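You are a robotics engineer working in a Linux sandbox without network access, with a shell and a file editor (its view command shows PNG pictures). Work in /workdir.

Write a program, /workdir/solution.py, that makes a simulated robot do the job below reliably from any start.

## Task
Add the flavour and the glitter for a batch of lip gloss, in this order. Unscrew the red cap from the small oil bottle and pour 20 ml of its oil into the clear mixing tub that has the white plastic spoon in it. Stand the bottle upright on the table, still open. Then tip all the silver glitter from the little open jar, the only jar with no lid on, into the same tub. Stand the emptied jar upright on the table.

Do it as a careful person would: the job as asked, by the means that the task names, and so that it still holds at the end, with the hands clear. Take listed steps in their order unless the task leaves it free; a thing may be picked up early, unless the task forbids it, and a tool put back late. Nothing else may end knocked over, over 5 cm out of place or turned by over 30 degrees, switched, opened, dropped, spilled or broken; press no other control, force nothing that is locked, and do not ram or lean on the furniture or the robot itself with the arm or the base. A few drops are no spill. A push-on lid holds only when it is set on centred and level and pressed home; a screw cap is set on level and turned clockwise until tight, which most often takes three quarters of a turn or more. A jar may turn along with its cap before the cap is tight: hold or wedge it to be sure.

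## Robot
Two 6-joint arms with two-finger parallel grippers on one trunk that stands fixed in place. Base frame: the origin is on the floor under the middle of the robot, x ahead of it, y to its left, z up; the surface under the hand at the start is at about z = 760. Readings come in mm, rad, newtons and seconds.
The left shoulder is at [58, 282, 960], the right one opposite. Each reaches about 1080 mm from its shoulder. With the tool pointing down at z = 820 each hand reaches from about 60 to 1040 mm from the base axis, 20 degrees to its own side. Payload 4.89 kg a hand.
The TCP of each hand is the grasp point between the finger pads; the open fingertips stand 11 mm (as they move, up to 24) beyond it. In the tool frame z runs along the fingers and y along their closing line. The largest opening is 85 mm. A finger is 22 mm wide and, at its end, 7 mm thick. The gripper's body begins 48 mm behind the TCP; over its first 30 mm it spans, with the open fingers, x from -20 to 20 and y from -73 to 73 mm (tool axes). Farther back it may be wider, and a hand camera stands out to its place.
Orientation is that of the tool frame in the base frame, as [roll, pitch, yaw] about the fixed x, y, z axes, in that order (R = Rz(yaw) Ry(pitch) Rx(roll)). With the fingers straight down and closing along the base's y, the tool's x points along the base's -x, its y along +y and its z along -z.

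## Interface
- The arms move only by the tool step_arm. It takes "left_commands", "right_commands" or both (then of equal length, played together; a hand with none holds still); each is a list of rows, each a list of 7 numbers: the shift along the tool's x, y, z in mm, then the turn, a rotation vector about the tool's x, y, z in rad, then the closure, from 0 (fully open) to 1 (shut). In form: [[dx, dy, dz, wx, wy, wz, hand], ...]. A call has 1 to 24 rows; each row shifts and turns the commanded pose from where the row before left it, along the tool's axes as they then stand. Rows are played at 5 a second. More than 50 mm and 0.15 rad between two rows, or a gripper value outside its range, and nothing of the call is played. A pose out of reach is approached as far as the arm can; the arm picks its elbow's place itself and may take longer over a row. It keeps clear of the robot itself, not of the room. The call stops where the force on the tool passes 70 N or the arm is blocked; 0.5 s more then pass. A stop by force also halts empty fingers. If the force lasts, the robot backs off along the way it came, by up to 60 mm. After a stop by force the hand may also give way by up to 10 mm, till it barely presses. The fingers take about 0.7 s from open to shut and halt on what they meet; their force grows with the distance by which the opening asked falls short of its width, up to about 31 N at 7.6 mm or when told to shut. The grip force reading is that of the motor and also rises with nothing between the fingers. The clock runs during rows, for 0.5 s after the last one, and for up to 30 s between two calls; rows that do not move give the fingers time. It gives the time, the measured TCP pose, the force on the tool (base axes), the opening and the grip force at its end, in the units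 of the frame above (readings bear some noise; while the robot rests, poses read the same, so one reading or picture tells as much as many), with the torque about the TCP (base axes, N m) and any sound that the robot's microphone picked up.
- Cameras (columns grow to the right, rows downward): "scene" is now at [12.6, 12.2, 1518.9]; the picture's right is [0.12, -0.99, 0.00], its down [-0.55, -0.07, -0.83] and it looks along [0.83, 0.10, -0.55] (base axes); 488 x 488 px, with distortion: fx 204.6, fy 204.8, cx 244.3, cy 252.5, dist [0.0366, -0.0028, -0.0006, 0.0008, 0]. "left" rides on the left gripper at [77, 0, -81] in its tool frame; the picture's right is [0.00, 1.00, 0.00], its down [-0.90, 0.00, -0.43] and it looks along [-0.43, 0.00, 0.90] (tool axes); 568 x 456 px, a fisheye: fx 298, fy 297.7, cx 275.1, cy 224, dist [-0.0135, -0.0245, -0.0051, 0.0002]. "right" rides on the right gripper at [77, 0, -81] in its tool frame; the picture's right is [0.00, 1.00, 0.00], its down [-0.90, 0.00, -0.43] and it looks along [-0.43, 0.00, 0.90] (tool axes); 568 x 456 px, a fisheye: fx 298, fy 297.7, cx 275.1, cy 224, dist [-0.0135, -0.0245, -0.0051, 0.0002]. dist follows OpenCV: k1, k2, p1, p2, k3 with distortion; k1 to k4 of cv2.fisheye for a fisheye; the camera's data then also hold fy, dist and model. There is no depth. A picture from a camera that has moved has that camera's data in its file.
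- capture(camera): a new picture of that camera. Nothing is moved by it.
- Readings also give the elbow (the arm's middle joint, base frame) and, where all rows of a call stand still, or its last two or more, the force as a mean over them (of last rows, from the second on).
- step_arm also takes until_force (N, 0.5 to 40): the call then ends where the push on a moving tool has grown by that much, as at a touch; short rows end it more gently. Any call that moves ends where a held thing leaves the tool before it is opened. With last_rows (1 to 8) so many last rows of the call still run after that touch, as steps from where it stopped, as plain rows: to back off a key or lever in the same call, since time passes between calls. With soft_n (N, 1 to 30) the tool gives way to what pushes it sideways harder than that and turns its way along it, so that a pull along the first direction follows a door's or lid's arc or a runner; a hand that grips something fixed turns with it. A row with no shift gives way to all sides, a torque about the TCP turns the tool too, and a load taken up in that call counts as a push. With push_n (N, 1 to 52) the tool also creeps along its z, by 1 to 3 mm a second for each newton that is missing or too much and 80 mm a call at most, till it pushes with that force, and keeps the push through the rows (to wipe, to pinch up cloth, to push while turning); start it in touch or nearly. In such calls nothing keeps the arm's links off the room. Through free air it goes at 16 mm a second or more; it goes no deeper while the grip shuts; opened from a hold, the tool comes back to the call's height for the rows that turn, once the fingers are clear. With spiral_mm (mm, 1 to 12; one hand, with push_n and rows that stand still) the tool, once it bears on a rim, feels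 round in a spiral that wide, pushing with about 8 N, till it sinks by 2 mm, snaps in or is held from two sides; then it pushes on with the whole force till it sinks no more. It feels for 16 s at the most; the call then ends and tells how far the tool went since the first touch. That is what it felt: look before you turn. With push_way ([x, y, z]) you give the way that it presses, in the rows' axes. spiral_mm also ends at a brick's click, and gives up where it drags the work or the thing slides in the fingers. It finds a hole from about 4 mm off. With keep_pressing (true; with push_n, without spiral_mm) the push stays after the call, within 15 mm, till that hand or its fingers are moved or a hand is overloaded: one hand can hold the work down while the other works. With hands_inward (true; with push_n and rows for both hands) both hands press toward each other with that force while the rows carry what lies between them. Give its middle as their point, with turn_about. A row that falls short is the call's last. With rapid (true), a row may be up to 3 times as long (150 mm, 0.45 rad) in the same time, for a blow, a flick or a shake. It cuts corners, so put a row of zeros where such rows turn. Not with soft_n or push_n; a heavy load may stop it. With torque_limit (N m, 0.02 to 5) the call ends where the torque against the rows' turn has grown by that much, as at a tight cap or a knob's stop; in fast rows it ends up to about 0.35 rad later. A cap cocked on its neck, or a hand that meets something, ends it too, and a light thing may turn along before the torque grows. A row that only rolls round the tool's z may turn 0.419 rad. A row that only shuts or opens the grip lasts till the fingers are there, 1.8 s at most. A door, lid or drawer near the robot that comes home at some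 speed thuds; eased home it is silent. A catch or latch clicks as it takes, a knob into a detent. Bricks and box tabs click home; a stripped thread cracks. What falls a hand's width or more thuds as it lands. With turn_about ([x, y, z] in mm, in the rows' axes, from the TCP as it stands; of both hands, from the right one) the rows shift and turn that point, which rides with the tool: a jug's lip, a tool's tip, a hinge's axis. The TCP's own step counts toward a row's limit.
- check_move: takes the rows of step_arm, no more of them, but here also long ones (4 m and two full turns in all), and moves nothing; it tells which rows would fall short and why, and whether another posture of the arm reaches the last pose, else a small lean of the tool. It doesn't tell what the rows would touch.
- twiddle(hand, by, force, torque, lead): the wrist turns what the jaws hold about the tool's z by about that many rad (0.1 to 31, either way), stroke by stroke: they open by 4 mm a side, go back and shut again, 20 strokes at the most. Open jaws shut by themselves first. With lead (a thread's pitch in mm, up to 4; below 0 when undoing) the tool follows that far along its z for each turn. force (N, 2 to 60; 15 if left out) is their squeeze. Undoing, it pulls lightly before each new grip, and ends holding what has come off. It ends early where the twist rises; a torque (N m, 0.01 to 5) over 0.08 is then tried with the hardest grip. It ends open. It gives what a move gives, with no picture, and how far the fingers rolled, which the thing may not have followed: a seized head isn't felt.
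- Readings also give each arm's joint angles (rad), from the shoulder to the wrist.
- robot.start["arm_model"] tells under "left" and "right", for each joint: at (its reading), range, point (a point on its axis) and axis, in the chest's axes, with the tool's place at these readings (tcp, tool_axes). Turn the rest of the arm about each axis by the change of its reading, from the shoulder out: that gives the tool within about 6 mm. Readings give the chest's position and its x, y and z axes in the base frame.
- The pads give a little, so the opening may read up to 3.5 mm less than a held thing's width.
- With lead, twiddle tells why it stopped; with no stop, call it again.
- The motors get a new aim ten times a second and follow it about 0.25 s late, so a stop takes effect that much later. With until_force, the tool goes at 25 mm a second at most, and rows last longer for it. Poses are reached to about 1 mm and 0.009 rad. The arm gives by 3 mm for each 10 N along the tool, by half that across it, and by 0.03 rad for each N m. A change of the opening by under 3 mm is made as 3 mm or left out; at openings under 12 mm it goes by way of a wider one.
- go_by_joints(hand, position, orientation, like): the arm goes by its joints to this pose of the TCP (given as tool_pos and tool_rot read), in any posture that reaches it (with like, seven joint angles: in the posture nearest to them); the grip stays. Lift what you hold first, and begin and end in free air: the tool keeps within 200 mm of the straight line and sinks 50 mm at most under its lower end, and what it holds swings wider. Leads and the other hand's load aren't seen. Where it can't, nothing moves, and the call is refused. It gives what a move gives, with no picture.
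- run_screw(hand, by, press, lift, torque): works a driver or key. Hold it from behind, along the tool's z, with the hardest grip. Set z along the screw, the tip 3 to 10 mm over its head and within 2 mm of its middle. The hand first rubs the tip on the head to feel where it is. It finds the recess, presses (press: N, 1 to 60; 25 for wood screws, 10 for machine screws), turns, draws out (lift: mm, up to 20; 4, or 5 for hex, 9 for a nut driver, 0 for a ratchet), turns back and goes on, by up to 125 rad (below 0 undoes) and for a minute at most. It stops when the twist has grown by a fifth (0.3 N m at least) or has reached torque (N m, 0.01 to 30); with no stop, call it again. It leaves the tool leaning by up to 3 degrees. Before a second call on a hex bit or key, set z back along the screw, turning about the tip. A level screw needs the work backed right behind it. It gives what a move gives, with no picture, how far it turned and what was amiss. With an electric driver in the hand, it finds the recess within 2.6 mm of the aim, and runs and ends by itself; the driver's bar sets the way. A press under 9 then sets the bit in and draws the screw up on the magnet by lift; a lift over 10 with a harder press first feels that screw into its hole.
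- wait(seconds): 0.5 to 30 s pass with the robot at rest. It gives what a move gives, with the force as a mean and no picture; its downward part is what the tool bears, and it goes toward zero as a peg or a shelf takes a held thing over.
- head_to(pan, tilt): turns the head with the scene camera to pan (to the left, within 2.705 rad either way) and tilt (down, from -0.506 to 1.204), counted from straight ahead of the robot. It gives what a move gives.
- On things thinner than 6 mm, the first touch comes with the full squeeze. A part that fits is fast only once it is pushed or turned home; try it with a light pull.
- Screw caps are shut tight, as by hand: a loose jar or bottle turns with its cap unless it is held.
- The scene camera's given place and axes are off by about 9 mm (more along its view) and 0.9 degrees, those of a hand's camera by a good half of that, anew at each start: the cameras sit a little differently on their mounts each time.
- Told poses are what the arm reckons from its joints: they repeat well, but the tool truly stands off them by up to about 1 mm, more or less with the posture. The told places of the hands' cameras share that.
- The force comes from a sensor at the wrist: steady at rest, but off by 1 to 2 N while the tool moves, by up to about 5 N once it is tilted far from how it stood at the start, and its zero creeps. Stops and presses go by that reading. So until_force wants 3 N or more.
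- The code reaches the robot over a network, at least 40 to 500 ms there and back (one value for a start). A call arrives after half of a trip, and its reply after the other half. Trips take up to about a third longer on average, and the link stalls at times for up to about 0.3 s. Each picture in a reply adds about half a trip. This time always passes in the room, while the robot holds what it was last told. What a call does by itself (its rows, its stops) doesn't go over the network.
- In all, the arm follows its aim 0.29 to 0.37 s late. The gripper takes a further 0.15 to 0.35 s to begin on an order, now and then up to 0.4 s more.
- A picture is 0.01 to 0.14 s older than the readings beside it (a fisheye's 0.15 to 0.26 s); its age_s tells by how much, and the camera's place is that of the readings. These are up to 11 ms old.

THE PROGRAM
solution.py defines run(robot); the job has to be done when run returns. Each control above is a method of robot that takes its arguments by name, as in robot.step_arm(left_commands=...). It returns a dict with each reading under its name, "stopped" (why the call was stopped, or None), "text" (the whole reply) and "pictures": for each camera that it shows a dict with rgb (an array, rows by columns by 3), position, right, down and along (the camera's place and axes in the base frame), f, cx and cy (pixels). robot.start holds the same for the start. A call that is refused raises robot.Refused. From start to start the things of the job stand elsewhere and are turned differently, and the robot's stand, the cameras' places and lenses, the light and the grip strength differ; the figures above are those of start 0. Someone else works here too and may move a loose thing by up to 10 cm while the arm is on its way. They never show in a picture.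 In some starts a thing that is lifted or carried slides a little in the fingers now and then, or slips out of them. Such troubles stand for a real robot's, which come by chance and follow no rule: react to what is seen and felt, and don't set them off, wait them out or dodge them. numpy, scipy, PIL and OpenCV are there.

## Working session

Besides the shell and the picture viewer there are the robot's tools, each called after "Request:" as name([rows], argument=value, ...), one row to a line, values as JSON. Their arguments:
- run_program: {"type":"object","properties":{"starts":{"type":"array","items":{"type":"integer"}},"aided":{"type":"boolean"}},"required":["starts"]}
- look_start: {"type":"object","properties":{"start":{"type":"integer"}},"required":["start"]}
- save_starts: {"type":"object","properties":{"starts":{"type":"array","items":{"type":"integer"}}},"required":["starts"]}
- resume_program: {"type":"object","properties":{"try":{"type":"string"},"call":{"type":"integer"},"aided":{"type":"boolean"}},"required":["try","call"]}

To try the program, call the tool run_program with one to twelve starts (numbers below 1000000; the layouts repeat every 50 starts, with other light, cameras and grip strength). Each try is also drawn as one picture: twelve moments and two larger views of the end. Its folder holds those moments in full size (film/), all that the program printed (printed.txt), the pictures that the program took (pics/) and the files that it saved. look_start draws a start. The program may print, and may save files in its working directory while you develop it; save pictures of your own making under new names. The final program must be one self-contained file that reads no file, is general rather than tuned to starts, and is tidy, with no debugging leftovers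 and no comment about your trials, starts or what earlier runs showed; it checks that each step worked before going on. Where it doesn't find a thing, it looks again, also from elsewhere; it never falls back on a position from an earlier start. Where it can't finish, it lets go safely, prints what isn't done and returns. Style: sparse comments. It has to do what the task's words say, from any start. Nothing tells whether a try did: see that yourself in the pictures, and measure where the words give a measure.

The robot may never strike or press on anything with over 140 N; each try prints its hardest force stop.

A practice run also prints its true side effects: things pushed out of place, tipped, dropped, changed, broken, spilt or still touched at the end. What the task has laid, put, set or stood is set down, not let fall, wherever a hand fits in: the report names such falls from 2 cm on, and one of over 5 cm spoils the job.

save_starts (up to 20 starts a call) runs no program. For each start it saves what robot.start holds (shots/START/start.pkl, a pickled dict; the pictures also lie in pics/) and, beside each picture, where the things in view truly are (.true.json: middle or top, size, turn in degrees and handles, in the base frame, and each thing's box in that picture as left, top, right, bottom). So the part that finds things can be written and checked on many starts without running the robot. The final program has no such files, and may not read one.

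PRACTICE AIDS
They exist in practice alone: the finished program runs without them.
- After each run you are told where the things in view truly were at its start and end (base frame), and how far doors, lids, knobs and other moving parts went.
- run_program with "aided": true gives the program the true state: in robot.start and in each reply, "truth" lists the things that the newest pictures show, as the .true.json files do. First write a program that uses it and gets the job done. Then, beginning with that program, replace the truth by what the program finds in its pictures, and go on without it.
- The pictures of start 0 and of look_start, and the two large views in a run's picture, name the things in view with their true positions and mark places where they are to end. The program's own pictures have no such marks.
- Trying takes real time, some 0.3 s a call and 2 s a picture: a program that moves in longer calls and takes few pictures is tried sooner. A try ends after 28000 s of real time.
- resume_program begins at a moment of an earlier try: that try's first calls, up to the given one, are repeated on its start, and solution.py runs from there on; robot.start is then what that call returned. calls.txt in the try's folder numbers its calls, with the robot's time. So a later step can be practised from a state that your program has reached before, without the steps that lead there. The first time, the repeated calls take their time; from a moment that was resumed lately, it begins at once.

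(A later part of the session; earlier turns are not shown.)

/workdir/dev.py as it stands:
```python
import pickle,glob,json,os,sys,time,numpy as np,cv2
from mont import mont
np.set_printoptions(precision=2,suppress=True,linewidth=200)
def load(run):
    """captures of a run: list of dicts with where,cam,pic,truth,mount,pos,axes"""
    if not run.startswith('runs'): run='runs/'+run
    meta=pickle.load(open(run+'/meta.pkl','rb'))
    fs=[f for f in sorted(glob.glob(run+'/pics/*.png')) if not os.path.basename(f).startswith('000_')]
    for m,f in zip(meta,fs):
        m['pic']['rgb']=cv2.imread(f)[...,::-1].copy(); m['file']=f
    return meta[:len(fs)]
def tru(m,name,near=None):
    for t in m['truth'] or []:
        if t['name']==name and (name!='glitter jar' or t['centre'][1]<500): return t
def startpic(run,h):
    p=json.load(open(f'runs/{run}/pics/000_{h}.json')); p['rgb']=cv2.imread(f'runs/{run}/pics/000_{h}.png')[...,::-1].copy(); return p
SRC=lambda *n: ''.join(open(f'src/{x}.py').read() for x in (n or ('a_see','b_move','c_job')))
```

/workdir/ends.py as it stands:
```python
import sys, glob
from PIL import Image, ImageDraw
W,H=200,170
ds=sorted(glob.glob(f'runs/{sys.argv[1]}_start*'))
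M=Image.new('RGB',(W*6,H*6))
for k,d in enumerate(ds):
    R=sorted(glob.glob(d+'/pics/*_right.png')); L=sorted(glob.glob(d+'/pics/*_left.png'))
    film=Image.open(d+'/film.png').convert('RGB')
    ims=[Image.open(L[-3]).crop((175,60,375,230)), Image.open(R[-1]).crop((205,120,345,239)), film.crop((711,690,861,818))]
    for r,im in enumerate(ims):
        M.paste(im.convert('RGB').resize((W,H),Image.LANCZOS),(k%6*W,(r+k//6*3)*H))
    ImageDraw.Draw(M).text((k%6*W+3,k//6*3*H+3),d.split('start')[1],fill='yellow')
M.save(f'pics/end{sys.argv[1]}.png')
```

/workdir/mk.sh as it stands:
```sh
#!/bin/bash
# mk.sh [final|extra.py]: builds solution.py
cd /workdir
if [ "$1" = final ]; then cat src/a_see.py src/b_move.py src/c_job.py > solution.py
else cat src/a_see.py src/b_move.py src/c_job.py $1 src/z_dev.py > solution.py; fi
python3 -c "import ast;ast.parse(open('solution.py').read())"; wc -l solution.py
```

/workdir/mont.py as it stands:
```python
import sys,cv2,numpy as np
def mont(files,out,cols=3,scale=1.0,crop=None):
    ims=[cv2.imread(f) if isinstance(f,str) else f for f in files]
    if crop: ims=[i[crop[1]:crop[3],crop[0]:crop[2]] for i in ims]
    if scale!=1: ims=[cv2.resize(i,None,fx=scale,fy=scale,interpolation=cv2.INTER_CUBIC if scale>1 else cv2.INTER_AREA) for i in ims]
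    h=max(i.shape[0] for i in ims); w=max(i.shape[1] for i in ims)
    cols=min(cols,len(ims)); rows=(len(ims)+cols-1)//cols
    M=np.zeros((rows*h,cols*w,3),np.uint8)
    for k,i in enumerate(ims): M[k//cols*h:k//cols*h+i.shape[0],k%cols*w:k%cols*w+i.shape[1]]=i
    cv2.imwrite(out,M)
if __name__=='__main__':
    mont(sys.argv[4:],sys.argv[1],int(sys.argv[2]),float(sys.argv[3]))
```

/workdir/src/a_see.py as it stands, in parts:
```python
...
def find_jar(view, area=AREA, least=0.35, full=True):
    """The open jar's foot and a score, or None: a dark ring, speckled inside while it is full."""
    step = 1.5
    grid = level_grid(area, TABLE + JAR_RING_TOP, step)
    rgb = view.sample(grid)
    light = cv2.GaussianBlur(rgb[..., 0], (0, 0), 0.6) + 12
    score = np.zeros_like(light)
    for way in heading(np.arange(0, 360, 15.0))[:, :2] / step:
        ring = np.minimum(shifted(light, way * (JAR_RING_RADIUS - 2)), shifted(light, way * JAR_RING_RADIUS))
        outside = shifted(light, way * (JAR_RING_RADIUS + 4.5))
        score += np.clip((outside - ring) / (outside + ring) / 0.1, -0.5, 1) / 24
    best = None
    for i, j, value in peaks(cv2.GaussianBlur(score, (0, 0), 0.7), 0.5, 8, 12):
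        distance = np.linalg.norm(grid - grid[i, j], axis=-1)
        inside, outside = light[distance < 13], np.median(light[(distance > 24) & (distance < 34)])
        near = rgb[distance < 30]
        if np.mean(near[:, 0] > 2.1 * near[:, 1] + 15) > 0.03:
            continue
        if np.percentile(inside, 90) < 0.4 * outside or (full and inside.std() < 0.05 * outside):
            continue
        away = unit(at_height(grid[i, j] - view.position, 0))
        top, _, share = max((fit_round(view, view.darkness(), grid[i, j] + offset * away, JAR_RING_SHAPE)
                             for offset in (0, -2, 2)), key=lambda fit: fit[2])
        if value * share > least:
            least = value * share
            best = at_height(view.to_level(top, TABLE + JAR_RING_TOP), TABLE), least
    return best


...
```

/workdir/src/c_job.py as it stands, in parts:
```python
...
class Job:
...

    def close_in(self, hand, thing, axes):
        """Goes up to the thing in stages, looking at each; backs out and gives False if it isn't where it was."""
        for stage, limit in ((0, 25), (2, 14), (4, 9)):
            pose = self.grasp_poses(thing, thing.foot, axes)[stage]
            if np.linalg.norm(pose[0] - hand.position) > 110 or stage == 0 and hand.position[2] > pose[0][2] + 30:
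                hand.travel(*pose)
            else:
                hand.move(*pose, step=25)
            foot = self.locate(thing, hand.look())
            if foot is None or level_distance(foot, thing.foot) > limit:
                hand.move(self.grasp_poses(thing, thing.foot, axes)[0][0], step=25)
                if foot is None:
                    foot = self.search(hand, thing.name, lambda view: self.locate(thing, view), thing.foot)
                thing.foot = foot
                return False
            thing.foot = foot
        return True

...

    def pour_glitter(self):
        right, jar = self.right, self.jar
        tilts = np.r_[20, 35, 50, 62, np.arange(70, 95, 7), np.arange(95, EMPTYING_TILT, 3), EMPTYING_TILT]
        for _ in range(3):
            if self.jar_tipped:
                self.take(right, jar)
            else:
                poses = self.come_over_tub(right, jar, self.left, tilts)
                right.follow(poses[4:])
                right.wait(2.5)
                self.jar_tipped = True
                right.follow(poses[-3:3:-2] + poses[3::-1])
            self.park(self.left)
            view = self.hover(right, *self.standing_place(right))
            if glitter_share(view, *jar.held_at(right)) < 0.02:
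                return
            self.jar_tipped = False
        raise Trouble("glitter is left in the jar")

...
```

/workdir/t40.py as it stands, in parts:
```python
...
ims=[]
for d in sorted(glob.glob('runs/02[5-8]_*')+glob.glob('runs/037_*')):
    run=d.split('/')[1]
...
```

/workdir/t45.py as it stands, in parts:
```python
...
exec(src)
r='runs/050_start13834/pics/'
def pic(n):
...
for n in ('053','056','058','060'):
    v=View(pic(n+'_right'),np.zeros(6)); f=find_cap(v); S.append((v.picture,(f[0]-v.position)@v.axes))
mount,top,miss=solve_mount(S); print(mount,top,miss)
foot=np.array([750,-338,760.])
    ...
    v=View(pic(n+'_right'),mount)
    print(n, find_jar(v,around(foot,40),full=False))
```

```bash
cd /workdir; cat > t46.py <<'EOF'
from dev import *
A={};B={}
exec(SRC('a_see'),A)
exec(SRC('a_see').replace("for offset in (0, -2, 2))","for offset in (0, -2, 2, -4, -6))"),B)
r='runs/050_start13834/pics/'
def pic(n):
    p=json.load(open(r+n+'.json')); p['rgb']=cv2.imread(r+n+'.png')[...,::-1].copy(); return p
S=[]
for n in ('053','056','058','060'):
    v=A['View'](pic(n+'_right'),np.zeros(6)); f=A['find_cap'](v); S.append((v.picture,(f[0]-v.position)@v.axes))
mount,top,miss=A['solve_mount'](S)
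foot=np.array([750,-338,760.])
for n in ('176','178','180','192','204','216'):
    v=A['View'](pic(n+'_right'),mount)
    print(n, [M['find_jar'](v,A['around'](foot,40),full=False) for M in (A,B)])
# all logged close-in views of the full jar, with truth where there is one
from multiprocessing import Pool
def one(run):
    out=[]
    try: ms=pickle.load(open(run+'/meta.pkl','rb'))
    except Exception: return out
    fs=[f for f in sorted(glob.glob(run+'/pics/*.png')) if not os.path.basename(f).startswith('000_')]
    idx=[k for k,m in enumerate(ms[:len(fs)]) if 'pour_glitter' in m['where'] and m['where'].endswith('close_in')][:3]
    for st,k in enumerate(idx):
        m=ms[k]; m['pic']['rgb']=cv2.imread(fs[k])[...,::-1].copy()
        v=A['View'](m['pic'],m['mount'])
        c=m['pos']+m['axes'][:,2]*(145,55,5)[st]
        t=tru(m,'glitter jar'); t=t and np.array(t['centre'])
        a,b=[M['find_jar'](v,A['around'](c,40),least=0.05,full=False) for M in (A,B)]
        out.append((run,st,a,b,t))
    return out
runs=sorted(glob.glob('runs/01[4-9]_*')+glob.glob('runs/02[2-8]_*')+glob.glob('runs/037_*'))
with Pool(os.cpu_count()) as p: R=[x for o in p.map(one,runs) for x in o]
for st in range(3):
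    X=[x for x in R if x[1]==st]
    sa=np.array([x[2][1] if x[2] else 0 for x in X]); sb=np.array([x[3][1] if x[3] else 0 for x in X])
    print(st,len(X),'old',np.sort(sa)[:8],'new',np.sort(sb)[:8])
    for x in X:
        if x[2] and x[3] and np.linalg.norm(x[2][0]-x[3][0])>1: print('   ',x)
    E=np.array([[np.linalg.norm((x[k][0]-x[4])[:2]) for k in (2,3)] for x in X if x[4] is not None and x[2] and x[3]])
    print('  err max',E.max(0),'mean',E.mean(0),len(E))
EOF
time python3 t46.py
```

```text
176 [(array([ 749.57, -337.96,  760.  ]), 0.9098173677921295), (array([ 749.57, -337.96,  760.  ]), 0.9098173677921295)]
178 [(array([ 748.84, -338.7 ,  760.  ]), 0.752508295699954), (array([ 748.84, -338.7 ,  760.  ]), 0.752508295699954)]
180 [None, (array([ 748.89, -339.11,  760.  ]), 0.7185729704797268)]
192 [None, (array([ 748.61, -339.12,  760.  ]), 0.7078998945653439)]
204 [(array([ 750.83, -339.38,  760.  ]), 0.3893182324245572), (array([ 748.25, -339.46,  760.  ]), 0.7314463760703802)]
216 [None, (array([ 748.41, -338.77,  760.  ]), 0.7342244014143944)]
0 131 old [0.   0.   0.   0.   0.   0.   0.   0.75] new [0.   0.   0.   0.   0.   0.   0.   0.76]
  err max [2.44 2.44] mean [1.04 1.05] 33
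1 131 old [0.   0.   0.   0.   0.   0.   0.   0.73] new [0.   0.   0.   0.   0.   0.   0.   0.73]
  err max [2.46 2.46] mean [1.12 1.12] 33
2 131 old [0.28 0.29 0.31 0.32 0.7  0.71 0.71 0.74] new [0.29 0.32 0.33 0.35 0.7  0.71 0.71 0.74]
    ('runs/019_start3', 2, (array([660.25, -14.61, 760.  ]), 0.31086005829274654), (array([657.44, -16.69, 760.  ]), 0.33229868300259113), array([667.,  -9., 776.]))
  err max [13.03 13.03] mean [2.41 2.5 ] 39
real	0m43.560s
user	1m17.976s
sys	0m2.137s
```

```bash
cd /workdir; cat >> t46.py <<'EOF'
print([(x[0][5:],x[1]) for x in R if not x[3] or x[3][1]<0.6])
EOF
python3 t46.py | tail -1; sed -i 's/for offset in (0, -2, 2)), key/for offset in (0, -2, 2, -4, -6)), key/' src/a_see.py; grep -n "for offset in (0, -2, 2" src/a_see.py
```

```text
[('019_start1', 0), ('019_start1', 1), ('019_start10', 0), ('019_start10', 1), ('019_start10', 2), ('019_start12', 0), ('019_start12', 1), ('019_start3', 0), ('019_start3', 1), ('019_start3', 2), ('019_start4', 0), ('019_start4', 1), ('019_start4', 2), ('019_start8', 0), ('019_start8', 1), ('019_start8', 2), ('023_start352', 0), ('023_start352', 1)]
266:                             for offset in (0, -2, 2, -4, -6)), key=lambda fit: fit[2])
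```

```bash
cd /workdir; python3 - <<'EOF'
import glob,json,os
for r in sorted(glob.glob('runs/04[0-2]_*')+glob.glob('runs/049_*')+glob.glob('runs/050_*')):
    fs=[f for f in sorted(glob.glob(f'{r}/pics/*.png')) if not os.path.basename(f).startswith('000')]
    if len(fs)!=46 and r[5:] not in ('049_start12822','049_start13024','050_start13834','042_start12111','042_start12314'):
        print(r[5:],len(fs),open(r+'/printed.txt').read().replace('\n',' | ')[:150])
        print('   ',' '.join(os.path.basename(f)[4]+str(int(json.load(open(f[:-3]+'json'))['position'][2])) for f in fs))
fs=[f for f in sorted(glob.glob('runs/049_start12923/pics/*.png')) if not os.path.basename(f).startswith('000')]
print('nominal',' '.join(os.path.basename(f)[4]+str(int(json.load(open(f[:-3]+'json'))['position'][2])) for f in fs))
EOF
```

```text
040_start42 51 Oil poured: 18 g by the scale, about 20 ml. | Done. | 
    l1051 r1100 r1049 l1047 l1028 l1047 l967 l942 l915 l903 l932 l953 r1047 r1027 r1047 r967 l932 l1027 l970 l962 l962 l934 l920 l955 l1029 l961 l933 l920 l950 r1061 l1031 r1061 l997 l1026 l968 l961 l962 l934 l920 l950 l951 l936 r950 r908 r887 r917 l1063 r1013 l1063 r934 r953
040_start43 52 Oil poured: 19 g by the scale, about 21 ml. | Done. | 
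    l1051 r1101 r1050 l1048 l1028 l1047 l968 l998 l945 l915 l946 l964 l1000 l944 l916 l902 l932 l951 r1046 r1027 r1046 r967 l932 l1028 l967 l961 l961 l934 l920 l950 r1101 l1031 r1101 l996 l1026 l968 l960 l961 l935 l920 l950 l952 l946 r950 r908 r887 r917 l1100 r1011 l1100 r938 r956
041_start10643 52 Oil poured: 19 g by the scale, about 21 ml. | Done. | 
    l1052 r1101 r1049 l1047 l1027 l1046 l967 l999 l944 l915 l946 l964 l1000 l943 l916 l902 l933 l952 r1047 r1028 r1047 r967 l932 l1028 l969 l961 l961 l934 l920 l950 r1102 l1032 r1102 l996 l1025 l970 l961 l962 l934 l920 l951 l950 l947 r950 r909 r887 r917 l1101 r1012 l1102 r936 r957
042_start11505 57 Oil poured: 20 g by the scale, about 22 ml. | Done. | 
    l1052 r1101 r1049 l1047 l1028 l1048 l968 l941 l916 l902 l932 l951 r1046 r1027 r1046 r967 l932 l1028 l969 l960 l961 l934 l920 l950 r1101 l1032 r1101 l995 l1026 l967 l960 l962 l934 l920 l950 r1100 l1030 r1100 l995 l1027 l968 l959 l961 l934 l920 l950 l951 l943 r950 r909 r886 r916 l1101 r1013 l1102 r934 r950
042_start11606 52 Oil poured: 19 g by the scale, about 21 ml. | Done. | 
    l1052 r1101 r1050 l1047 l1028 l1047 l967 l999 l945 l915 l945 l965 l999 l943 l916 l902 l932 l952 r1047 r1028 r1047 r966 l932 l1027 l971 l963 l961 l934 l919 l950 r1061 l1032 r1061 l996 l1028 l969 l960 l961 l934 l920 l949 l953 l943 r950 r909 r887 r917 l1062 r1014 l1062 r934 r951
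042_start11808 55 Oil poured: 18 g by the scale, about 20 ml. | Done. | 
    l1051 r1101 r1050 l1046 l1027 l1046 l967 l943 l916 l902 l932 l952 r1046 r1027 r1046 r966 l931 l1027 l969 l963 l962 l934 l920 l950 r1062 l1029 l1029 l968 l966 l944 l916 l902 l933 r1061 l1031 r1061 l995 l1027 l968 l960 l961 l934 l920 l949 l950 l942 r950 r909 r887 r917 l1061 r1013 l1061 r936 r952
nominal l1051 r1101 r1048 l1048 l1029 l1047 l967 l942 l916 l902 l933 l952 r1047 r1028 r1047 r968 l932 l1027 l969 l961 l961 l934 l920 l950 r1061 l1030 r1062 l995 l1028 l970 l960 l961 l933 l920 l951 l953 l938 r950 r909 r887 r917 l1060 r1012 l1061 r935 r950
```

```bash
cd /workdir; python3 - <<'EOF'
import glob,json,os
for r in ('runs/040_start43','runs/042_start11606','runs/040_start42'):
    fs=[f for f in sorted(glob.glob(f'{r}/pics/*.png')) if not os.path.basename(f).startswith('000')]
    sel=fs[6:19] if r[-2:]!='42' else fs[18:30]
    print(r,' '.join(os.path.basename(f)[:5].replace('_','')+str([int(v) for v in json.load(open(f[:-3]+'json'))['position']]).replace(' ','') for f in sel))
EOF
```

```text
runs/040_start43 021l[675,77,968] 041l[576,60,998] 043l[635,18,945] 045l[670,-4,915] 049l[670,-4,946] 053l[631,281,964] 059l[522,307,1000] 062l[464,321,944] 065l[546,301,916] 067l[596,289,902] 070l[596,289,932] 074l[600,240,951] 083r[641,100,1046]
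runs/042_start11606 021l[788,54,967] 040l[689,29,999] 043l[751,-6,945] 045l[783,-27,915] 048l[784,-27,945] 053l[633,282,965] 059l[521,308,999] 062l[467,322,943] 065l[550,302,916] 067l[595,290,902] 071l[594,290,932] 074l[598,241,952] 083r[642,99,1047]
runs/040_start42 107l[902,363,970] 113l[769,375,962] 116l[768,372,962] 118l[854,365,934] 120l[901,362,920] 124l[902,362,955] 131l[789,368,1029] 134l[777,372,961] 136l[860,367,933] 138l[908,363,920] 142l[908,363,950] 145r[831,-254,1061]
```

```bash
cd /workdir; ./mk.sh final; cp solution.py bak/final_051.py; cp src/* bak/043/; awk 'length>120' solution.py; diff bak/final_049.py solution.py
```

```text
1339 solution.py
266c266
<                              for offset in (0, -2, 2)), key=lambda fit: fit[2])
---
>                              for offset in (0, -2, 2, -4, -6)), key=lambda fit: fit[2])
```

Request:
run_program(starts=[15034,15147,15249,15300,15402,15505,15611,15714,15817,15932,16041,16148])

```text
start 15034: the program ran to its end; ended at 374 s after 218 calls; force stops 0; side effects: none; picture: runs/051_start15034/film.png
truly, at the start (base frame, mm): cherry oil bottle middle [612.0, 382.0, 806.0], turned -33.0 degrees; mixing tub middle [910.0, 0.0, 799.0], turned -76.0 degrees; work table top [925.0, -50.0, 760.0], turned -90.0 degrees; glitter jar middle [750.0, -338.0, 776.0], turned 169.0 degrees; lid middle [612.0, 382.0, 849.0], turned -33.0 degrees
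truly, at the end (base frame, mm): cherry oil bottle middle [651.0, 277.0, 806.0], turned -62.0 degrees; mixing tub middle [910.0, 0.0, 799.0], turned -76.0 degrees; work table top [925.0, -50.0, 760.0], turned -90.0 degrees; glitter jar middle [655.0, -197.0, 776.0], turned -179.0 degrees; lid middle [650.0, -350.0, 764.0], turned -90.0 degrees; kitchen scale tare button middle [824.0, 355.0, 779.0], slid to -0.0 (shut 0.0, open 2.0); pigment pouch middle [861.0, -431.0, 763.0], turned -86.0 degrees; pigment pouch middle [858.0, -538.0, 763.0], turned -93.0 degrees; glitter jar middle [830.0, 650.0, 776.0], turned -87.0 degrees; red pouch zip middle [903.0, -428.0, 763.0], turned to -0.0 degrees (shut 0.0, open 70.0); kitchen scale middle [910.0, 410.0, 769.0], turned -90.0 degrees
truly, parts that move: kitchen scale tare button slides from 0 (shut) to 2 (open) mm: -0 at the start, -0 to -0 on the way, -0 at the end; blue pouch zip turns from 0 (shut) to 70 (open) degrees: -0 at the start, -0 to -0 on the way, -0 at the end; red pouch zip turns from 0 (shut) to 70 (open) degrees: -0 at the start, -0 to -0 on the way, -0 at the end; purple pouch zip turns from 0 (shut) to 70 (open) degrees: -0 at the start, -0 to -0 on the way, -0 at the end; alcohol spray trigger turns from 0 (shut) to 20 (open) degrees: -0 at the start, -0 to -0 on the way, -0 at the end; oil pump slides from 0 (shut) to 13 (open) mm: -0 at the start, -0 to -0 on the way, -0 at the end
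Oil poured: 18 g by the scale, about 20 ml.
Done.

start 15147: the program ran to its end; ended at 288 s after 188 calls; force stops 0; side effects: none; picture: runs/051_start15147/film.png
truly, at the start (base frame, mm): cherry oil bottle middle [724.0, 267.0, 806.0], turned 13.0 degrees; mixing tub middle [910.0, -50.0, 799.0], turned -76.0 degrees; work table top [925.0, -100.0, 760.0], turned -90.0 degrees; glitter jar middle [603.0, -270.0, 776.0], turned -26.0 degrees; lid middle [724.0, 267.0, 849.0], turned 13.0 degrees
truly, at the end (base frame, mm): cherry oil bottle middle [651.0, 278.0, 806.0], turned 1.0 degrees; mixing tub middle [910.0, -50.0, 799.0], turned -76.0 degrees; work table top [925.0, -100.0, 760.0], turned -90.0 degrees; glitter jar middle [658.0, -136.0, 776.0], turned -16.0 degrees; lid middle [650.0, -400.0, 764.0], turned -90.0 degrees; kitchen scale tare button middle [824.0, 305.0, 779.0], slid to -0.0 (shut 0.0, open 2.0); lid middle [830.0, 600.0, 791.0], turned -87.0 degrees; pigment pouch middle [861.0, -481.0, 763.0], turned -86.0 degrees; glitter jar middle [830.0, 600.0, 776.0], turned -87.0 degrees; pigment pouch middle [858.0, -588.0, 763.0], turned -93.0 degrees; red pouch zip middle [902.0, -478.0, 763.0], turned to -0.0 degrees (shut 0.0, open 70.0); lid middle [940.0, 560.0, 849.0], turned -81.0 degrees
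truly, parts that move: kitchen scale tare button slides from 0 (shut) to 2 (open) mm: -0 at the start, -0 to -0 on the way, -0 at the end; blue pouch zip turns from 0 (shut) to 70 (open) degrees: -0 at the start, -0 to -0 on the way, -0 at the end; red pouch zip turns from 0 (shut) to 70 (open) degrees: -0 at the start, -0 to -0 on the way, -0 at the end; purple pouch zip turns from 0 (shut) to 70 (open) degrees: -0 at the start, -0 to -0 on the way, -0 at the end; oil pump slides from 0 (shut) to 13 (open) mm: -0 at the start, -0 to -0 on the way, -0 at the end
Oil poured: 19 g by the scale, about 21 ml.
Done.

start 15249: the program ran to its end; ended at 293 s after 172 calls; force stops 0; side effects: none; picture: runs/051_start15249/film.png
truly, at the start (base frame, mm): cherry oil bottle middle [630.0, 37.0, 806.0], turned 73.0 degrees; mixing tub middle [910.0, 50.0, 799.0], turned -76.0 degrees; work table top [925.0, 0.0, 760.0], turned -90.0 degrees; glitter jar middle [752.0, 1.0, 776.0], turned -161.0 degrees; lid middle [630.0, 37.0, 849.0], turned 73.0 degrees
truly, at the end (base frame, mm): cherry oil bottle middle [651.0, 277.0, 806.0], turned 79.0 degrees; mixing tub middle [910.0, 50.0, 799.0], turned -76.0 degrees; work table top [925.0, 0.0, 760.0], turned -90.0 degrees; glitter jar middle [670.0, -20.0, 776.0], turned -160.0 degrees; lid middle [650.0, -300.0, 764.0], turned -90.0 degrees; kitchen scale tare button middle [824.0, 405.0, 779.0], slid to -0.0 (shut 0.0, open 2.0); pigment pouch middle [858.0, -488.0, 763.0], turned -93.0 degrees; pigment pouch middle [861.0, -381.0, 763.0], turned -86.0 degrees; purple pouch zip middle [900.0, -490.0, 763.0], turned to -0.0 degrees (shut 0.0, open 70.0); kitchen scale middle [910.0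, 460.0, 769.0], turned -90.0 degrees; red pouch zip middle [902.0, -378.0, 763.0], turned to -0.0 degrees (shut 0.0, open 70.0)
truly, parts that move: kitchen scale tare button slides from 0 (shut) to 2 (open) mm: -0 at the start, -0 to -0 on the way, -0 at the end; blue pouch zip turns from 0 (shut) to 70 (open) degrees: -0 at the start, -0 to -0 on the way, -0 at the end; purple pouch zip turns from 0 (shut) to 70 (open) degrees: -0 at the start, -0 to -0 on the way, -0 at the end; red pouch zip turns from 0 (shut) to 70 (open) degrees: -0 at the start, -0 to -0 on the way, -0 at the end; alcohol spray trigger turns from 0 (shut) to 20 (open) degrees: -0 at the start, -0 to -0 on the way, -0 at the end; oil pump slides from 0 (shut) to 13 (open) mm: -0 at the start, -0 to -0 on the way, -0 at the end
Oil poured: 19 g by the scale, about 21 ml.
Done.

start 15300: the program ran to its end; ended at 267 s after 174 calls; force stops 0; side effects: none; picture: runs/051_start15300/film.png
truly, at the start (base frame, mm): cherry oil bottle middle [692.0, 234.0, 806.0], turned 11.0 degrees; mixing tub middle [910.0, 50.0, 799.0], turned -76.0 degrees; work table top [925.0, 0.0, 760.0], turned -90.0 degrees; glitter jar middle [663.0, -7.0, 776.0], turned -74.0 degrees; lid middle [692.0, 234.0, 849.0], turned 11.0 degrees; kitchen scale tare button middle [824.0, 405.0, 779.0], slid to -0.0 (shut 0.0, open 2.0)
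truly, at the end (base frame, mm): cherry oil bottle middle [639.0, 290.0, 806.0], turned -4.0 degrees; mixing tub middle [910.0, 50.0, 799.0], turned -76.0 degrees; work table top [925.0, 0.0, 760.0], turned -90.0 degrees; glitter jar middle [579.0, -3.0, 776.0], turned -53.0 degrees; lid middle [650.0, -300.0, 764.0], turned -90.0 degrees; kitchen scale tare button middle [824.0, 405.0, 779.0], slid to -0.0 (shut 0.0, open 2.0); lid middle [566.0, -143.0, 767.0], turned 29.0 degrees; pigment pouch middle [858.0, -488.0, 763.0], turned -93.0 degrees; pigment pouch middle [861.0, -381.0, 763.0], turned -86.0 degrees; kitchen scale middle [910.0, 460.0, 769.0], turned -90.0 degrees
truly, parts that move: kitchen scale tare button slides from 0 (shut) to 2 (open) mm: -0 at the start, -0 to -0 on the way, -0 at the end; blue pouch zip turns from 0 (shut) to 70 (open) degrees: -0 at the start, -0 to -0 on the way, -0 at the end; purple pouch zip turns from 0 (shut) to 70 (open) degrees: -0 at the start, -0 to -0 on the way, -0 at the end; red pouch zip turns from 0 (shut) to 70 (open) degrees: -0 at the start, -0 to -0 on the way, -0 at the end; alcohol spray trigger turns from 0 (shut) to 20 (open) degrees: -0 at the start, -0 to -0 on the way, -0 at the end; oil pump slides from 0 (shut) to 13 (open) mm: -0 at the start, -0 to -0 on the way, -0 at the end
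Oil poured: 19 g by the scale, about 21 ml.
Done.

start 15402: the program ran to its end; ended at 281 s after 172 calls; force stops 0; side effects: none; picture: runs/051_start15402/film.png
truly, at the start (base frame, mm): cherry oil bottle middle [640.0, 288.0, 806.0], turned -58.0 degrees; mixing tub middle [860.0, 50.0, 799.0], turned -76.0 degrees; work table top [875.0, 0.0, 760.0], turned -90.0 degrees; glitter jar middle [691.0, -179.0, 776.0], turned -131.0 degrees; lid middle [640.0, 288.0, 849.0], turned -58.0 degrees; kitchen scale tare button middle [774.0, 405.0, 779.0], slid to -0.0 (shut 0.0, open 2.0)
truly, at the end (base frame, mm): cherry oil bottle middle [659.0, 210.0, 806.0], turned -78.0 degrees; mixing tub middle [860.0, 50.0, 799.0], turned -76.0 degrees; work table top [875.0, 0.0, 760.0], turned -90.0 degrees; glitter jar middle [613.0, -124.0, 776.0], turned -125.0 degrees; lid middle [600.0, -300.0, 764.0], turned -90.0 degrees; kitchen scale tare button middle [774.0, 405.0, 779.0], slid to -0.0 (shut 0.0, open 2.0); pigment pouch middle [808.0, -488.0, 763.0], turned -93.0 degrees; pigment pouch middle [811.0, -381.0, 763.0], turned -86.0 degrees; kitchen scale middle [860.0, 460.0, 769.0], turned -90.0 degrees; purple pouch zip middle [850.0, -490.0, 763.0], turned to -0.0 degrees (shut 0.0, open 70.0); red pouch zip middle [852.0, -378.0, 763.0], turned to -0.0 degrees (shut 0.0, open 70.0); mini spatula middle [780.0, -657.0, 763.0], turned -95.0 degrees; lid middle [890.0, 660.0, 849.0], turned -81.0 degrees
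truly, parts that move: kitchen scale tare button slides from 0 (shut) to 2 (open) mm: -0 at the start, -0 to -0 on the way, -0 at the end; blue pouch zip turns from 0 (shut) to 70 (open) degrees: -0 at the start, -0 to -0 on the way, -0 at the end; red pouch zip turns from 0 (shut) to 70 (open) degrees: -0 at the start, -0 to -0 on the way, -0 at the end; purple pouch zip turns from 0 (shut) to 70 (open) degrees: -0 at the start, -0 to -0 on the way, -0 at the end; alcohol spray trigger turns from 0 (shut) to 20 (open) degrees: -0 at the start, -0 to -0 on the way, -0 at the end; filler lever turns from 0 (shut) to 50 (open) degrees: -0 at the start, -0 to -0 on the way, -0 at the end; oil pump slides from 0 (shut) to 13 (open) mm: -0 at the start, -0 to -0 on the way, -0 at the end
Oil poured: 20 g by the scale, about 22 ml.
Done.

start 15505: the program ran to its end; ended at 258 s after 173 calls; force stops 0; side effects: none; picture: runs/051_start15505/film.png
truly, at the start (base frame, mm): cherry oil bottle middle [514.0, 336.0, 806.0], turned 21.0 degrees; mixing tub middle [860.0, 0.0, 799.0], turned -76.0 degrees; work table top [875.0, -50.0, 760.0], turned -90.0 degrees; glitter jar middle [517.0, -116.0, 776.0], turned -144.0 degrees; lid middle [514.0, 336.0, 849.0], turned 21.0 degrees; kitchen scale tare button middle [774.0, 355.0, 779.0], slid to -0.0 (shut 0.0, open 2.0); kitchen scale middle [860.0, 410.0, 769.0], turned -90.0 degrees
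truly, at the end (base frame, mm): cherry oil bottle middle [652.0, 278.0, 806.0], turned -27.0 degrees; mixing tub middle [860.0, 0.0, 799.0], turned -76.0 degrees; work table top [875.0, -50.0, 760.0], turned -90.0 degrees; glitter jar middle [603.0, -94.0, 776.0], turned -142.0 degrees; lid middle [600.0, -350.0, 764.0], turned -90.0 degrees; kitchen scale tare button middle [774.0, 355.0, 779.0], slid to -0.0 (shut 0.0, open 2.0); pigment pouch middle [811.0, -431.0, 763.0], turned -86.0 degrees; pigment pouch middle [808.0, -538.0, 763.0], turned -93.0 degrees; red pouch zip middle [853.0, -428.0, 763.0], turned to -0.0 degrees (shut 0.0, open 70.0); kitchen scale middle [860.0, 410.0, 769.0], turned -90.0 degrees; purple pouch zip middle [850.0, -540.0, 763.0], turned to -0.0 degrees (shut 0.0, open 70.0)
truly, parts that move: kitchen scale tare button slides from 0 (shut) to 2 (open) mm: -0 at the start, -0 to -0 on the way, -0 at the end; blue pouch zip turns from 0 (shut) to 70 (open) degrees: -0 at the start, -0 to -0 on the way, -0 at the end; red pouch zip turns from 0 (shut) to 70 (open) degrees: -0 at the start, -0 to -0 on the way, -0 at the end; purple pouch zip turns from 0 (shut) to 70 (open) degrees: -0 at the start, -0 to -0 on the way, -0 at the end; alcohol spray trigger turns from 0 (shut) to 20 (open) degrees: -0 at the start, -0 to -0 on the way, -0 at the end; filler lever turns from 0 (shut) to 50 (open) degrees: -0 at the start, -0 to -0 on the way, -0 at the end; oil pump slides from 0 (shut) to 13 (open) mm: -0 at the start, -0 to -0 on the way, -0 at the end
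Oil poured: 19 g by the scale, about 21 ml.
Done.

start 15611: the program ran to its end; ended at 258 s after 175 calls; force stops 0; side effects: none; picture: runs/051_start15611/film.png
truly, at the start (base frame, mm): cherry oil bottle middle [695.0, 348.0, 806.0], turned -141.0 degrees; mixing tub middle [910.0, 0.0, 799.0], turned -76.0 degrees; work table top [925.0, -50.0, 760.0], turned -90.0 degrees; glitter jar middle [737.0, 88.0, 776.0], turned 134.0 degrees; lid middle [695.0, 348.0, 849.0], turned -141.0 degrees
truly, at the end (base frame, mm): cherry oil bottle middle [651.0, 278.0, 806.0], turned -154.0 degrees; mixing tub middle [910.0, 0.0, 799.0], turned -76.0 degrees; work table top [925.0, -50.0, 760.0], turned -90.0 degrees; glitter jar middle [703.0, -58.0, 776.0], turned 110.0 degrees; lid middle [650.0, -350.0, 764.0], turned -90.0 degrees; kitchen scale tare button middle [824.0, 355.0, 779.0], slid to -0.0 (shut 0.0, open 2.0); pigment pouch middle [861.0, -431.0, 763.0], turned -86.0 degrees; pigment pouch middle [858.0, -538.0, 763.0], turned -93.0 degrees; lid middle [830.0, 650.0, 791.0], turned -87.0 degrees; glitter jar middle [830.0, 650.0, 776.0], turned -87.0 degrees; red pouch zip middle [902.0, -428.0, 763.0], turned to -0.0 degrees (shut 0.0, open 70.0); kitchen scale middle [910.0, 410.0, 769.0], turned -90.0 degrees
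truly, parts that move: kitchen scale tare button slides from 0 (shut) to 2 (open) mm: -0 at the start, -0 to -0 on the way, -0 at the end; blue pouch zip turns from 0 (shut) to 70 (open) degrees: -0 at the start, -0 to -0 on the way, -0 at the end; red pouch zip turns from 0 (shut) to 70 (open) degrees: -0 at the start, -0 to -0 on the way, -0 at the end; purple pouch zip turns from 0 (shut) to 70 (open) degrees: -0 at the start, -0 to -0 on the way, -0 at the end; alcohol spray trigger turns from 0 (shut) to 20 (open) degrees: -0 at the start, -0 to -0 on the way, -0 at the end; oil pump slides from 0 (shut) to 13 (open) mm: -0 at the start, -0 to -0 on the way, -0 at the end
Oil poured: 18 g by the scale, about 20 ml.
Done.

start 15714: the program ran to its end; ended at 287 s after 197 calls; force stops 0; side effects: none; picture: runs/051_start15714/film.png
truly, at the start (base frame, mm): cherry oil bottle middle [648.0, -18.0, 806.0], turned 179.0 degrees; mixing tub middle [860.0, 0.0, 799.0], turned -76.0 degrees; work table top [875.0, -50.0, 760.0], turned -90.0 degrees; glitter jar middle [570.0, 52.0, 776.0], turned 145.0 degrees; lid middle [600.0, -350.0, 764.0], turned -90.0 degrees; lid middle [648.0, -18.0, 849.0], turned 179.0 degrees; pigment pouch middle [811.0, -431.0, 763.0], turned -86.0 degrees; pigment pouch middle [839.0, -140.0, 768.0], turned -42.0 degrees
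truly, at the end (base frame, mm): cherry oil bottle middle [651.0, 278.0, 806.0], turned 147.0 degrees; mixing tub middle [860.0, 0.0, 799.0], turned -76.0 degrees; work table top [875.0, -50.0, 760.0], turned -90.0 degrees; glitter jar middle [632.0, 81.0, 776.0], turned 142.0 degrees; lid middle [600.0, -350.0, 764.0], turned -90.0 degrees; kitchen scale tare button middle [774.0, 355.0, 779.0], slid to -0.0 (shut 0.0, open 2.0); pigment pouch middle [811.0, -431.0, 763.0], turned -86.0 degrees; pigment pouch middle [808.0, -538.0, 763.0], turned -93.0 degrees; lid middle [780.0, 650.0, 791.0], turned -87.0 degrees; kitchen scale middle [860.0, 410.0, 769.0], turned -90.0 degrees; red pouch zip middle [852.0, -428.0, 763.0], turned to -0.0 degrees (shut 0.0, open 70.0); purple pouch zip middle [850.0, -540.0, 763.0], turned to -0.0 degrees (shut 0.0, open 70.0)
truly, parts that move: kitchen scale tare button slides from 0 (shut) to 2 (open) mm: -0 at the start, -0 to -0 on the way, -0 at the end; blue pouch zip turns from 0 (shut) to 70 (open) degrees: -0 at the start, -0 to -0 on the way, -0 at the end; red pouch zip turns from 0 (shut) to 70 (open) degrees: -0 at the start, -0 to -0 on the way, -0 at the end; purple pouch zip turns from 0 (shut) to 70 (open) degrees: -0 at the start, -0 to -0 on the way, -0 at the end; alcohol spray trigger turns from 0 (shut) to 20 (open) degrees: -0 at the start, -0 to -0 on the way, -0 at the end; filler lever turns from 0 (shut) to 50 (open) degrees: -0 at the start, -0 to -0 on the way, -0 at the end; oil pump slides from 0 (shut) to 13 (open) mm: -0 at the start, -0 to -0 on the way, -0 at the end
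Oil poured: 19 g by the scale, about 21 ml.
Done.

start 15817: the program ran to its end; ended at 294 s after 172 calls; force stops 0; side effects: none; picture: runs/051_start15817/film.png
truly, at the start (base frame, mm): cherry oil bottle middle [648.0, 45.0, 806.0], turned -161.0 degrees; mixing tub middle [910.0, 0.0, 799.0], turned -76.0 degrees; work table top [925.0, -50.0, 760.0], turned -90.0 degrees; glitter jar middle [717.0, -108.0, 776.0], turned 29.0 degrees; lid middle [648.0, 45.0, 849.0], turned -161.0 degrees; lid middle [650.0, -350.0, 764.0], turned -90.0 degrees
truly, at the end (base frame, mm): cherry oil bottle middle [652.0, 277.0, 806.0], turned -153.0 degrees; mixing tub middle [910.0, 0.0, 799.0], turned -76.0 degrees; work table top [925.0, -50.0, 760.0], turned -90.0 degrees; glitter jar middle [645.0, -75.0, 776.0], turned 35.0 degrees; lid middle [650.0, -350.0, 764.0], turned -90.0 degrees; kitchen scale tare button middle [824.0, 355.0, 779.0], slid to -0.0 (shut 0.0, open 2.0); pigment pouch middle [861.0, -431.0, 763.0], turned -86.0 degrees; pigment pouch middle [858.0, -538.0, 763.0], turned -93.0 degrees; lid middle [830.0, 650.0, 791.0], turned -87.0 degrees; glitter jar middle [830.0, 650.0, 776.0], turned -87.0 degrees; red pouch zip middle [902.0, -428.0, 763.0], turned to -0.0 degrees (shut 0.0, open 70.0); kitchen scale middle [910.0, 410.0, 769.0], turned -90.0 degrees
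truly, parts that move: kitchen scale tare button slides from 0 (shut) to 2 (open) mm: -0 at the start, -0 to -0 on the way, -0 at the end; blue pouch zip turns from 0 (shut) to 70 (open) degrees: -0 at the start, -0 to -0 on the way, -0 at the end; red pouch zip turns from 0 (shut) to 70 (open) degrees: -0 at the start, -0 to -0 on the way, -0 at the end; purple pouch zip turns from 0 (shut) to 70 (open) degrees: -0 at the start, -0 to -0 on the way, -0 at the end; alcohol spray trigger turns from 0 (shut) to 20 (open) degrees: -0 at the start, -0 to -0 on the way, -0 at the end; oil pump slides from 0 (shut) to 13 (open) mm: -0 at the start, -0 to -0 on the way, -0 at the end
Oil poured: 20 g by the scale, about 22 ml.
Done.

start 15932: the program ran to its end; ended at 274 s after 172 calls; force stops 0; side effects: none; picture: runs/051_start15932/film.png
truly, at the start (base frame, mm): cherry oil bottle middle [688.0, 248.0, 806.0], turned -69.0 degrees; mixing tub middle [860.0, -50.0, 799.0], turned -76.0 degrees; work table top [875.0, -100.0, 760.0], turned -90.0 degrees; glitter jar middle [568.0, 32.0, 776.0], turned 71.0 degrees; lid middle [688.0, 248.0, 849.0], turned -69.0 degrees; lid middle [600.0, -400.0, 764.0], turned -90.0 degrees; kitchen scale tare button middle [774.0, 305.0, 779.0], slid to -0.0 (shut 0.0, open 2.0)
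truly, at the end (base frame, mm): cherry oil bottle middle [641.0, 288.0, 806.0], turned -66.0 degrees; mixing tub middle [860.0, -50.0, 799.0], turned -76.0 degrees; work table top [875.0, -100.0, 760.0], turned -90.0 degrees; glitter jar middle [644.0, 45.0, 776.0], turned 67.0 degrees; lid middle [600.0, -400.0, 764.0], turned -90.0 degrees; kitchen scale tare button middle [774.0, 305.0, 779.0], slid to -0.0 (shut 0.0, open 2.0); lid middle [780.0, 600.0, 791.0], turned -87.0 degrees; pigment pouch middle [811.0, -481.0, 763.0], turned -86.0 degrees; glitter jar middle [780.0, 600.0, 776.0], turned -87.0 degrees; lid middle [890.0, 560.0, 849.0], turned -81.0 degrees; pigment pouch middle [808.0, -588.0, 763.0], turned -93.0 degrees; red pouch zip middle [853.0, -478.0, 763.0], turned to -0.0 degrees (shut 0.0, open 70.0); kitchen scale middle [860.0, 360.0, 769.0], turned -90.0 degrees; vanilla oil bottle middle [890.0, 560.0, 806.0], turned -81.0 degrees; purple pouch zip middle [850.0, -590.0, 763.0], turned to -0.0 degrees (shut 0.0, open 70.0)
truly, parts that move: kitchen scale tare button slides from 0 (shut) to 2 (open) mm: -0 at the start, -0 to -0 on the way, -0 at the end; blue pouch zip turns from 0 (shut) to 70 (open) degrees: -0 at the start, -0 to -0 on the way, -0 at the end; red pouch zip turns from 0 (shut) to 70 (open) degrees: -0 at the start, -0 to -0 on the way, -0 at the end; purple pouch zip turns from 0 (shut) to 70 (open) degrees: -0 at the start, -0 to -0 on the way, -0 at the end; oil pump slides from 0 (shut) to 13 (open) mm: -0 at the start, -0 to -0 on the way, -0 at the end
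Oil poured: 19 g by the scale, about 21 ml.
Done.

start 16041: the program ran to its end; ended at 283 s after 176 calls; force stops 0; side effects: none; picture: runs/051_start16041/film.png
truly, at the start (base frame, mm): cherry oil bottle middle [564.0, 360.0, 806.0], turned 93.0 degrees; mixing tub middle [910.0, 50.0, 799.0], turned -76.0 degrees; work table top [925.0, 0.0, 760.0], turned -90.0 degrees; glitter jar middle [550.0, -280.0, 776.0], turned 175.0 degrees; lid middle [564.0, 360.0, 849.0], turned 93.0 degrees
truly, at the end (base frame, mm): cherry oil bottle middle [651.0, 279.0, 806.0], turned 42.0 degrees; mixing tub middle [910.0, 50.0, 799.0], turned -76.0 degrees; work table top [925.0, 0.0, 760.0], turned -90.0 degrees; glitter jar middle [655.0, -220.0, 776.0], turned 163.0 degrees; lid middle [650.0, -300.0, 764.0], turned -90.0 degrees; kitchen scale tare button middle [824.0, 405.0, 779.0], slid to -0.0 (shut 0.0, open 2.0); pigment pouch middle [858.0, -488.0, 763.0], turned -93.0 degrees; pigment pouch middle [861.0, -381.0, 763.0], turned -86.0 degrees; kitchen scale middle [910.0, 460.0, 769.0], turned -90.0 degrees; purple pouch zip middle [900.0, -490.0, 763.0], turned to -0.0 degrees (shut 0.0, open 70.0); red pouch zip middle [902.0, -378.0, 763.0], turned to -0.0 degrees (shut 0.0, open 70.0)
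truly, parts that move: kitchen scale tare button slides from 0 (shut) to 2 (open) mm: -0 at the start, -0 to -0 on the way, -0 at the end; blue pouch zip turns from 0 (shut) to 70 (open) degrees: -0 at the start, -0 to -0 on the way, -0 at the end; purple pouch zip turns from 0 (shut) to 70 (open) degrees: -0 at the start, -0 to -0 on the way, -0 at the end; red pouch zip turns from 0 (shut) to 70 (open) degrees: -0 at the start, -0 to -0 on the way, -0 at the end; alcohol spray trigger turns from 0 (shut) to 20 (open) degrees: -0 at the start, -0 to -0 on the way, -0 at the end; oil pump slides from 0 (shut) to 13 (open) mm: -0 at the start, -0 to -0 on the way, -0 at the end
Oil poured: 19 g by the scale, about 21 ml.
Done.

start 16148: the program ran to its end; ended at 311 s after 172 calls; force stops 0; side effects: none; picture: runs/051_start16148/film.png
truly, at the start (base frame, mm): cherry oil bottle middle [672.0, 311.0, 806.0], turned 124.0 degrees; mixing tub middle [910.0, 0.0, 799.0], turned -76.0 degrees; work table top [925.0, -50.0, 760.0], turned -90.0 degrees; glitter jar middle [754.0, -326.0, 776.0], turned 16.0 degrees; lid middle [672.0, 311.0, 849.0], turned 124.0 degrees; lid middle [650.0, -350.0, 764.0], turned -90.0 degrees
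truly, at the end (base frame, mm): cherry oil bottle middle [626.0, 254.0, 806.0], turned 112.0 degrees; mixing tub middle [910.0, 0.0, 799.0], turned -76.0 degrees; work table top [925.0, -50.0, 760.0], turned -90.0 degrees; glitter jar middle [656.0, -184.0, 776.0], turned 31.0 degrees; lid middle [650.0, -350.0, 764.0], turned -90.0 degrees; kitchen scale tare button middle [824.0, 355.0, 779.0], slid to -0.0 (shut 0.0, open 2.0); pigment pouch middle [861.0, -431.0, 763.0], turned -86.0 degrees; pigment pouch middle [858.0, -538.0, 763.0], turned -93.0 degrees; glitter jar middle [830.0, 650.0, 776.0], turned -87.0 degrees; red pouch zip middle [902.0, -428.0, 763.0], turned to -0.0 degrees (shut 0.0, open 70.0); kitchen scale middle [910.0, 410.0, 769.0], turned -90.0 degrees
truly, parts that move: kitchen scale tare button slides from 0 (shut) to 2 (open) mm: -0 at the start, -0 to -0 on the way, -0 at the end; blue pouch zip turns from 0 (shut) to 70 (open) degrees: -0 at the start, -0 to -0 on the way, -0 at the end; red pouch zip turns from 0 (shut) to 70 (open) degrees: -0 at the start, -0 to -0 on the way, -0 at the end; purple pouch zip turns from 0 (shut) to 70 (open) degrees: -0 at the start, -0 to -0 on the way, -0 at the end; alcohol spray trigger turns from 0 (shut) to 20 (open) degrees: -0 at the start, -0 to -0 on the way, -0 at the end; oil pump slides from 0 (shut) to 13 (open) mm: -0 at the start, -0 to -0 on the way, -0 at the end
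Oil poured: 19 g by the scale, about 21 ml.
Done.
```

```bash
cd /workdir && cmp solution.py bak/final_051.py && echo same && wc solution.py && python3 ends.py 051 && ls | head -80
```

```text
same
 1339  7238 63579 solution.py
am.py
ana.py
bak
body.py
cam0.py
dev.py
ends.py
inlog.sh
lib0.py
mk.sh
mont.py
pics
rect0.py
runs
shots
solution.py
src
start0
t1.py
t10.py
t11.py
t12.py
t13.py
t14.py
t15.py
t16.py
t17.py
t18.py
t19.py
t2.py
t20.py
t21.py
t22.py
t23.py
t24.py
t25.py
t26.pkl
t26.py
t27.py
t28.py
t29.py
t3.py
t30.pkl
t30.py
t31.py
t32.pkl
t32.py
t33.py
t34.py
t35.py
t36.py
t37.py
t4.py
t40.py
t41.py
t42.py
t43.py
t44.py
t45.py
t46.py
t5.py
t6.py
t7.py
t8.py
t9.py
tr.py
x_drop.py
x_dropb.py
x_fake.py
x_fake2.py
x_gentle.py
x_probe.py
x_spill.py
```

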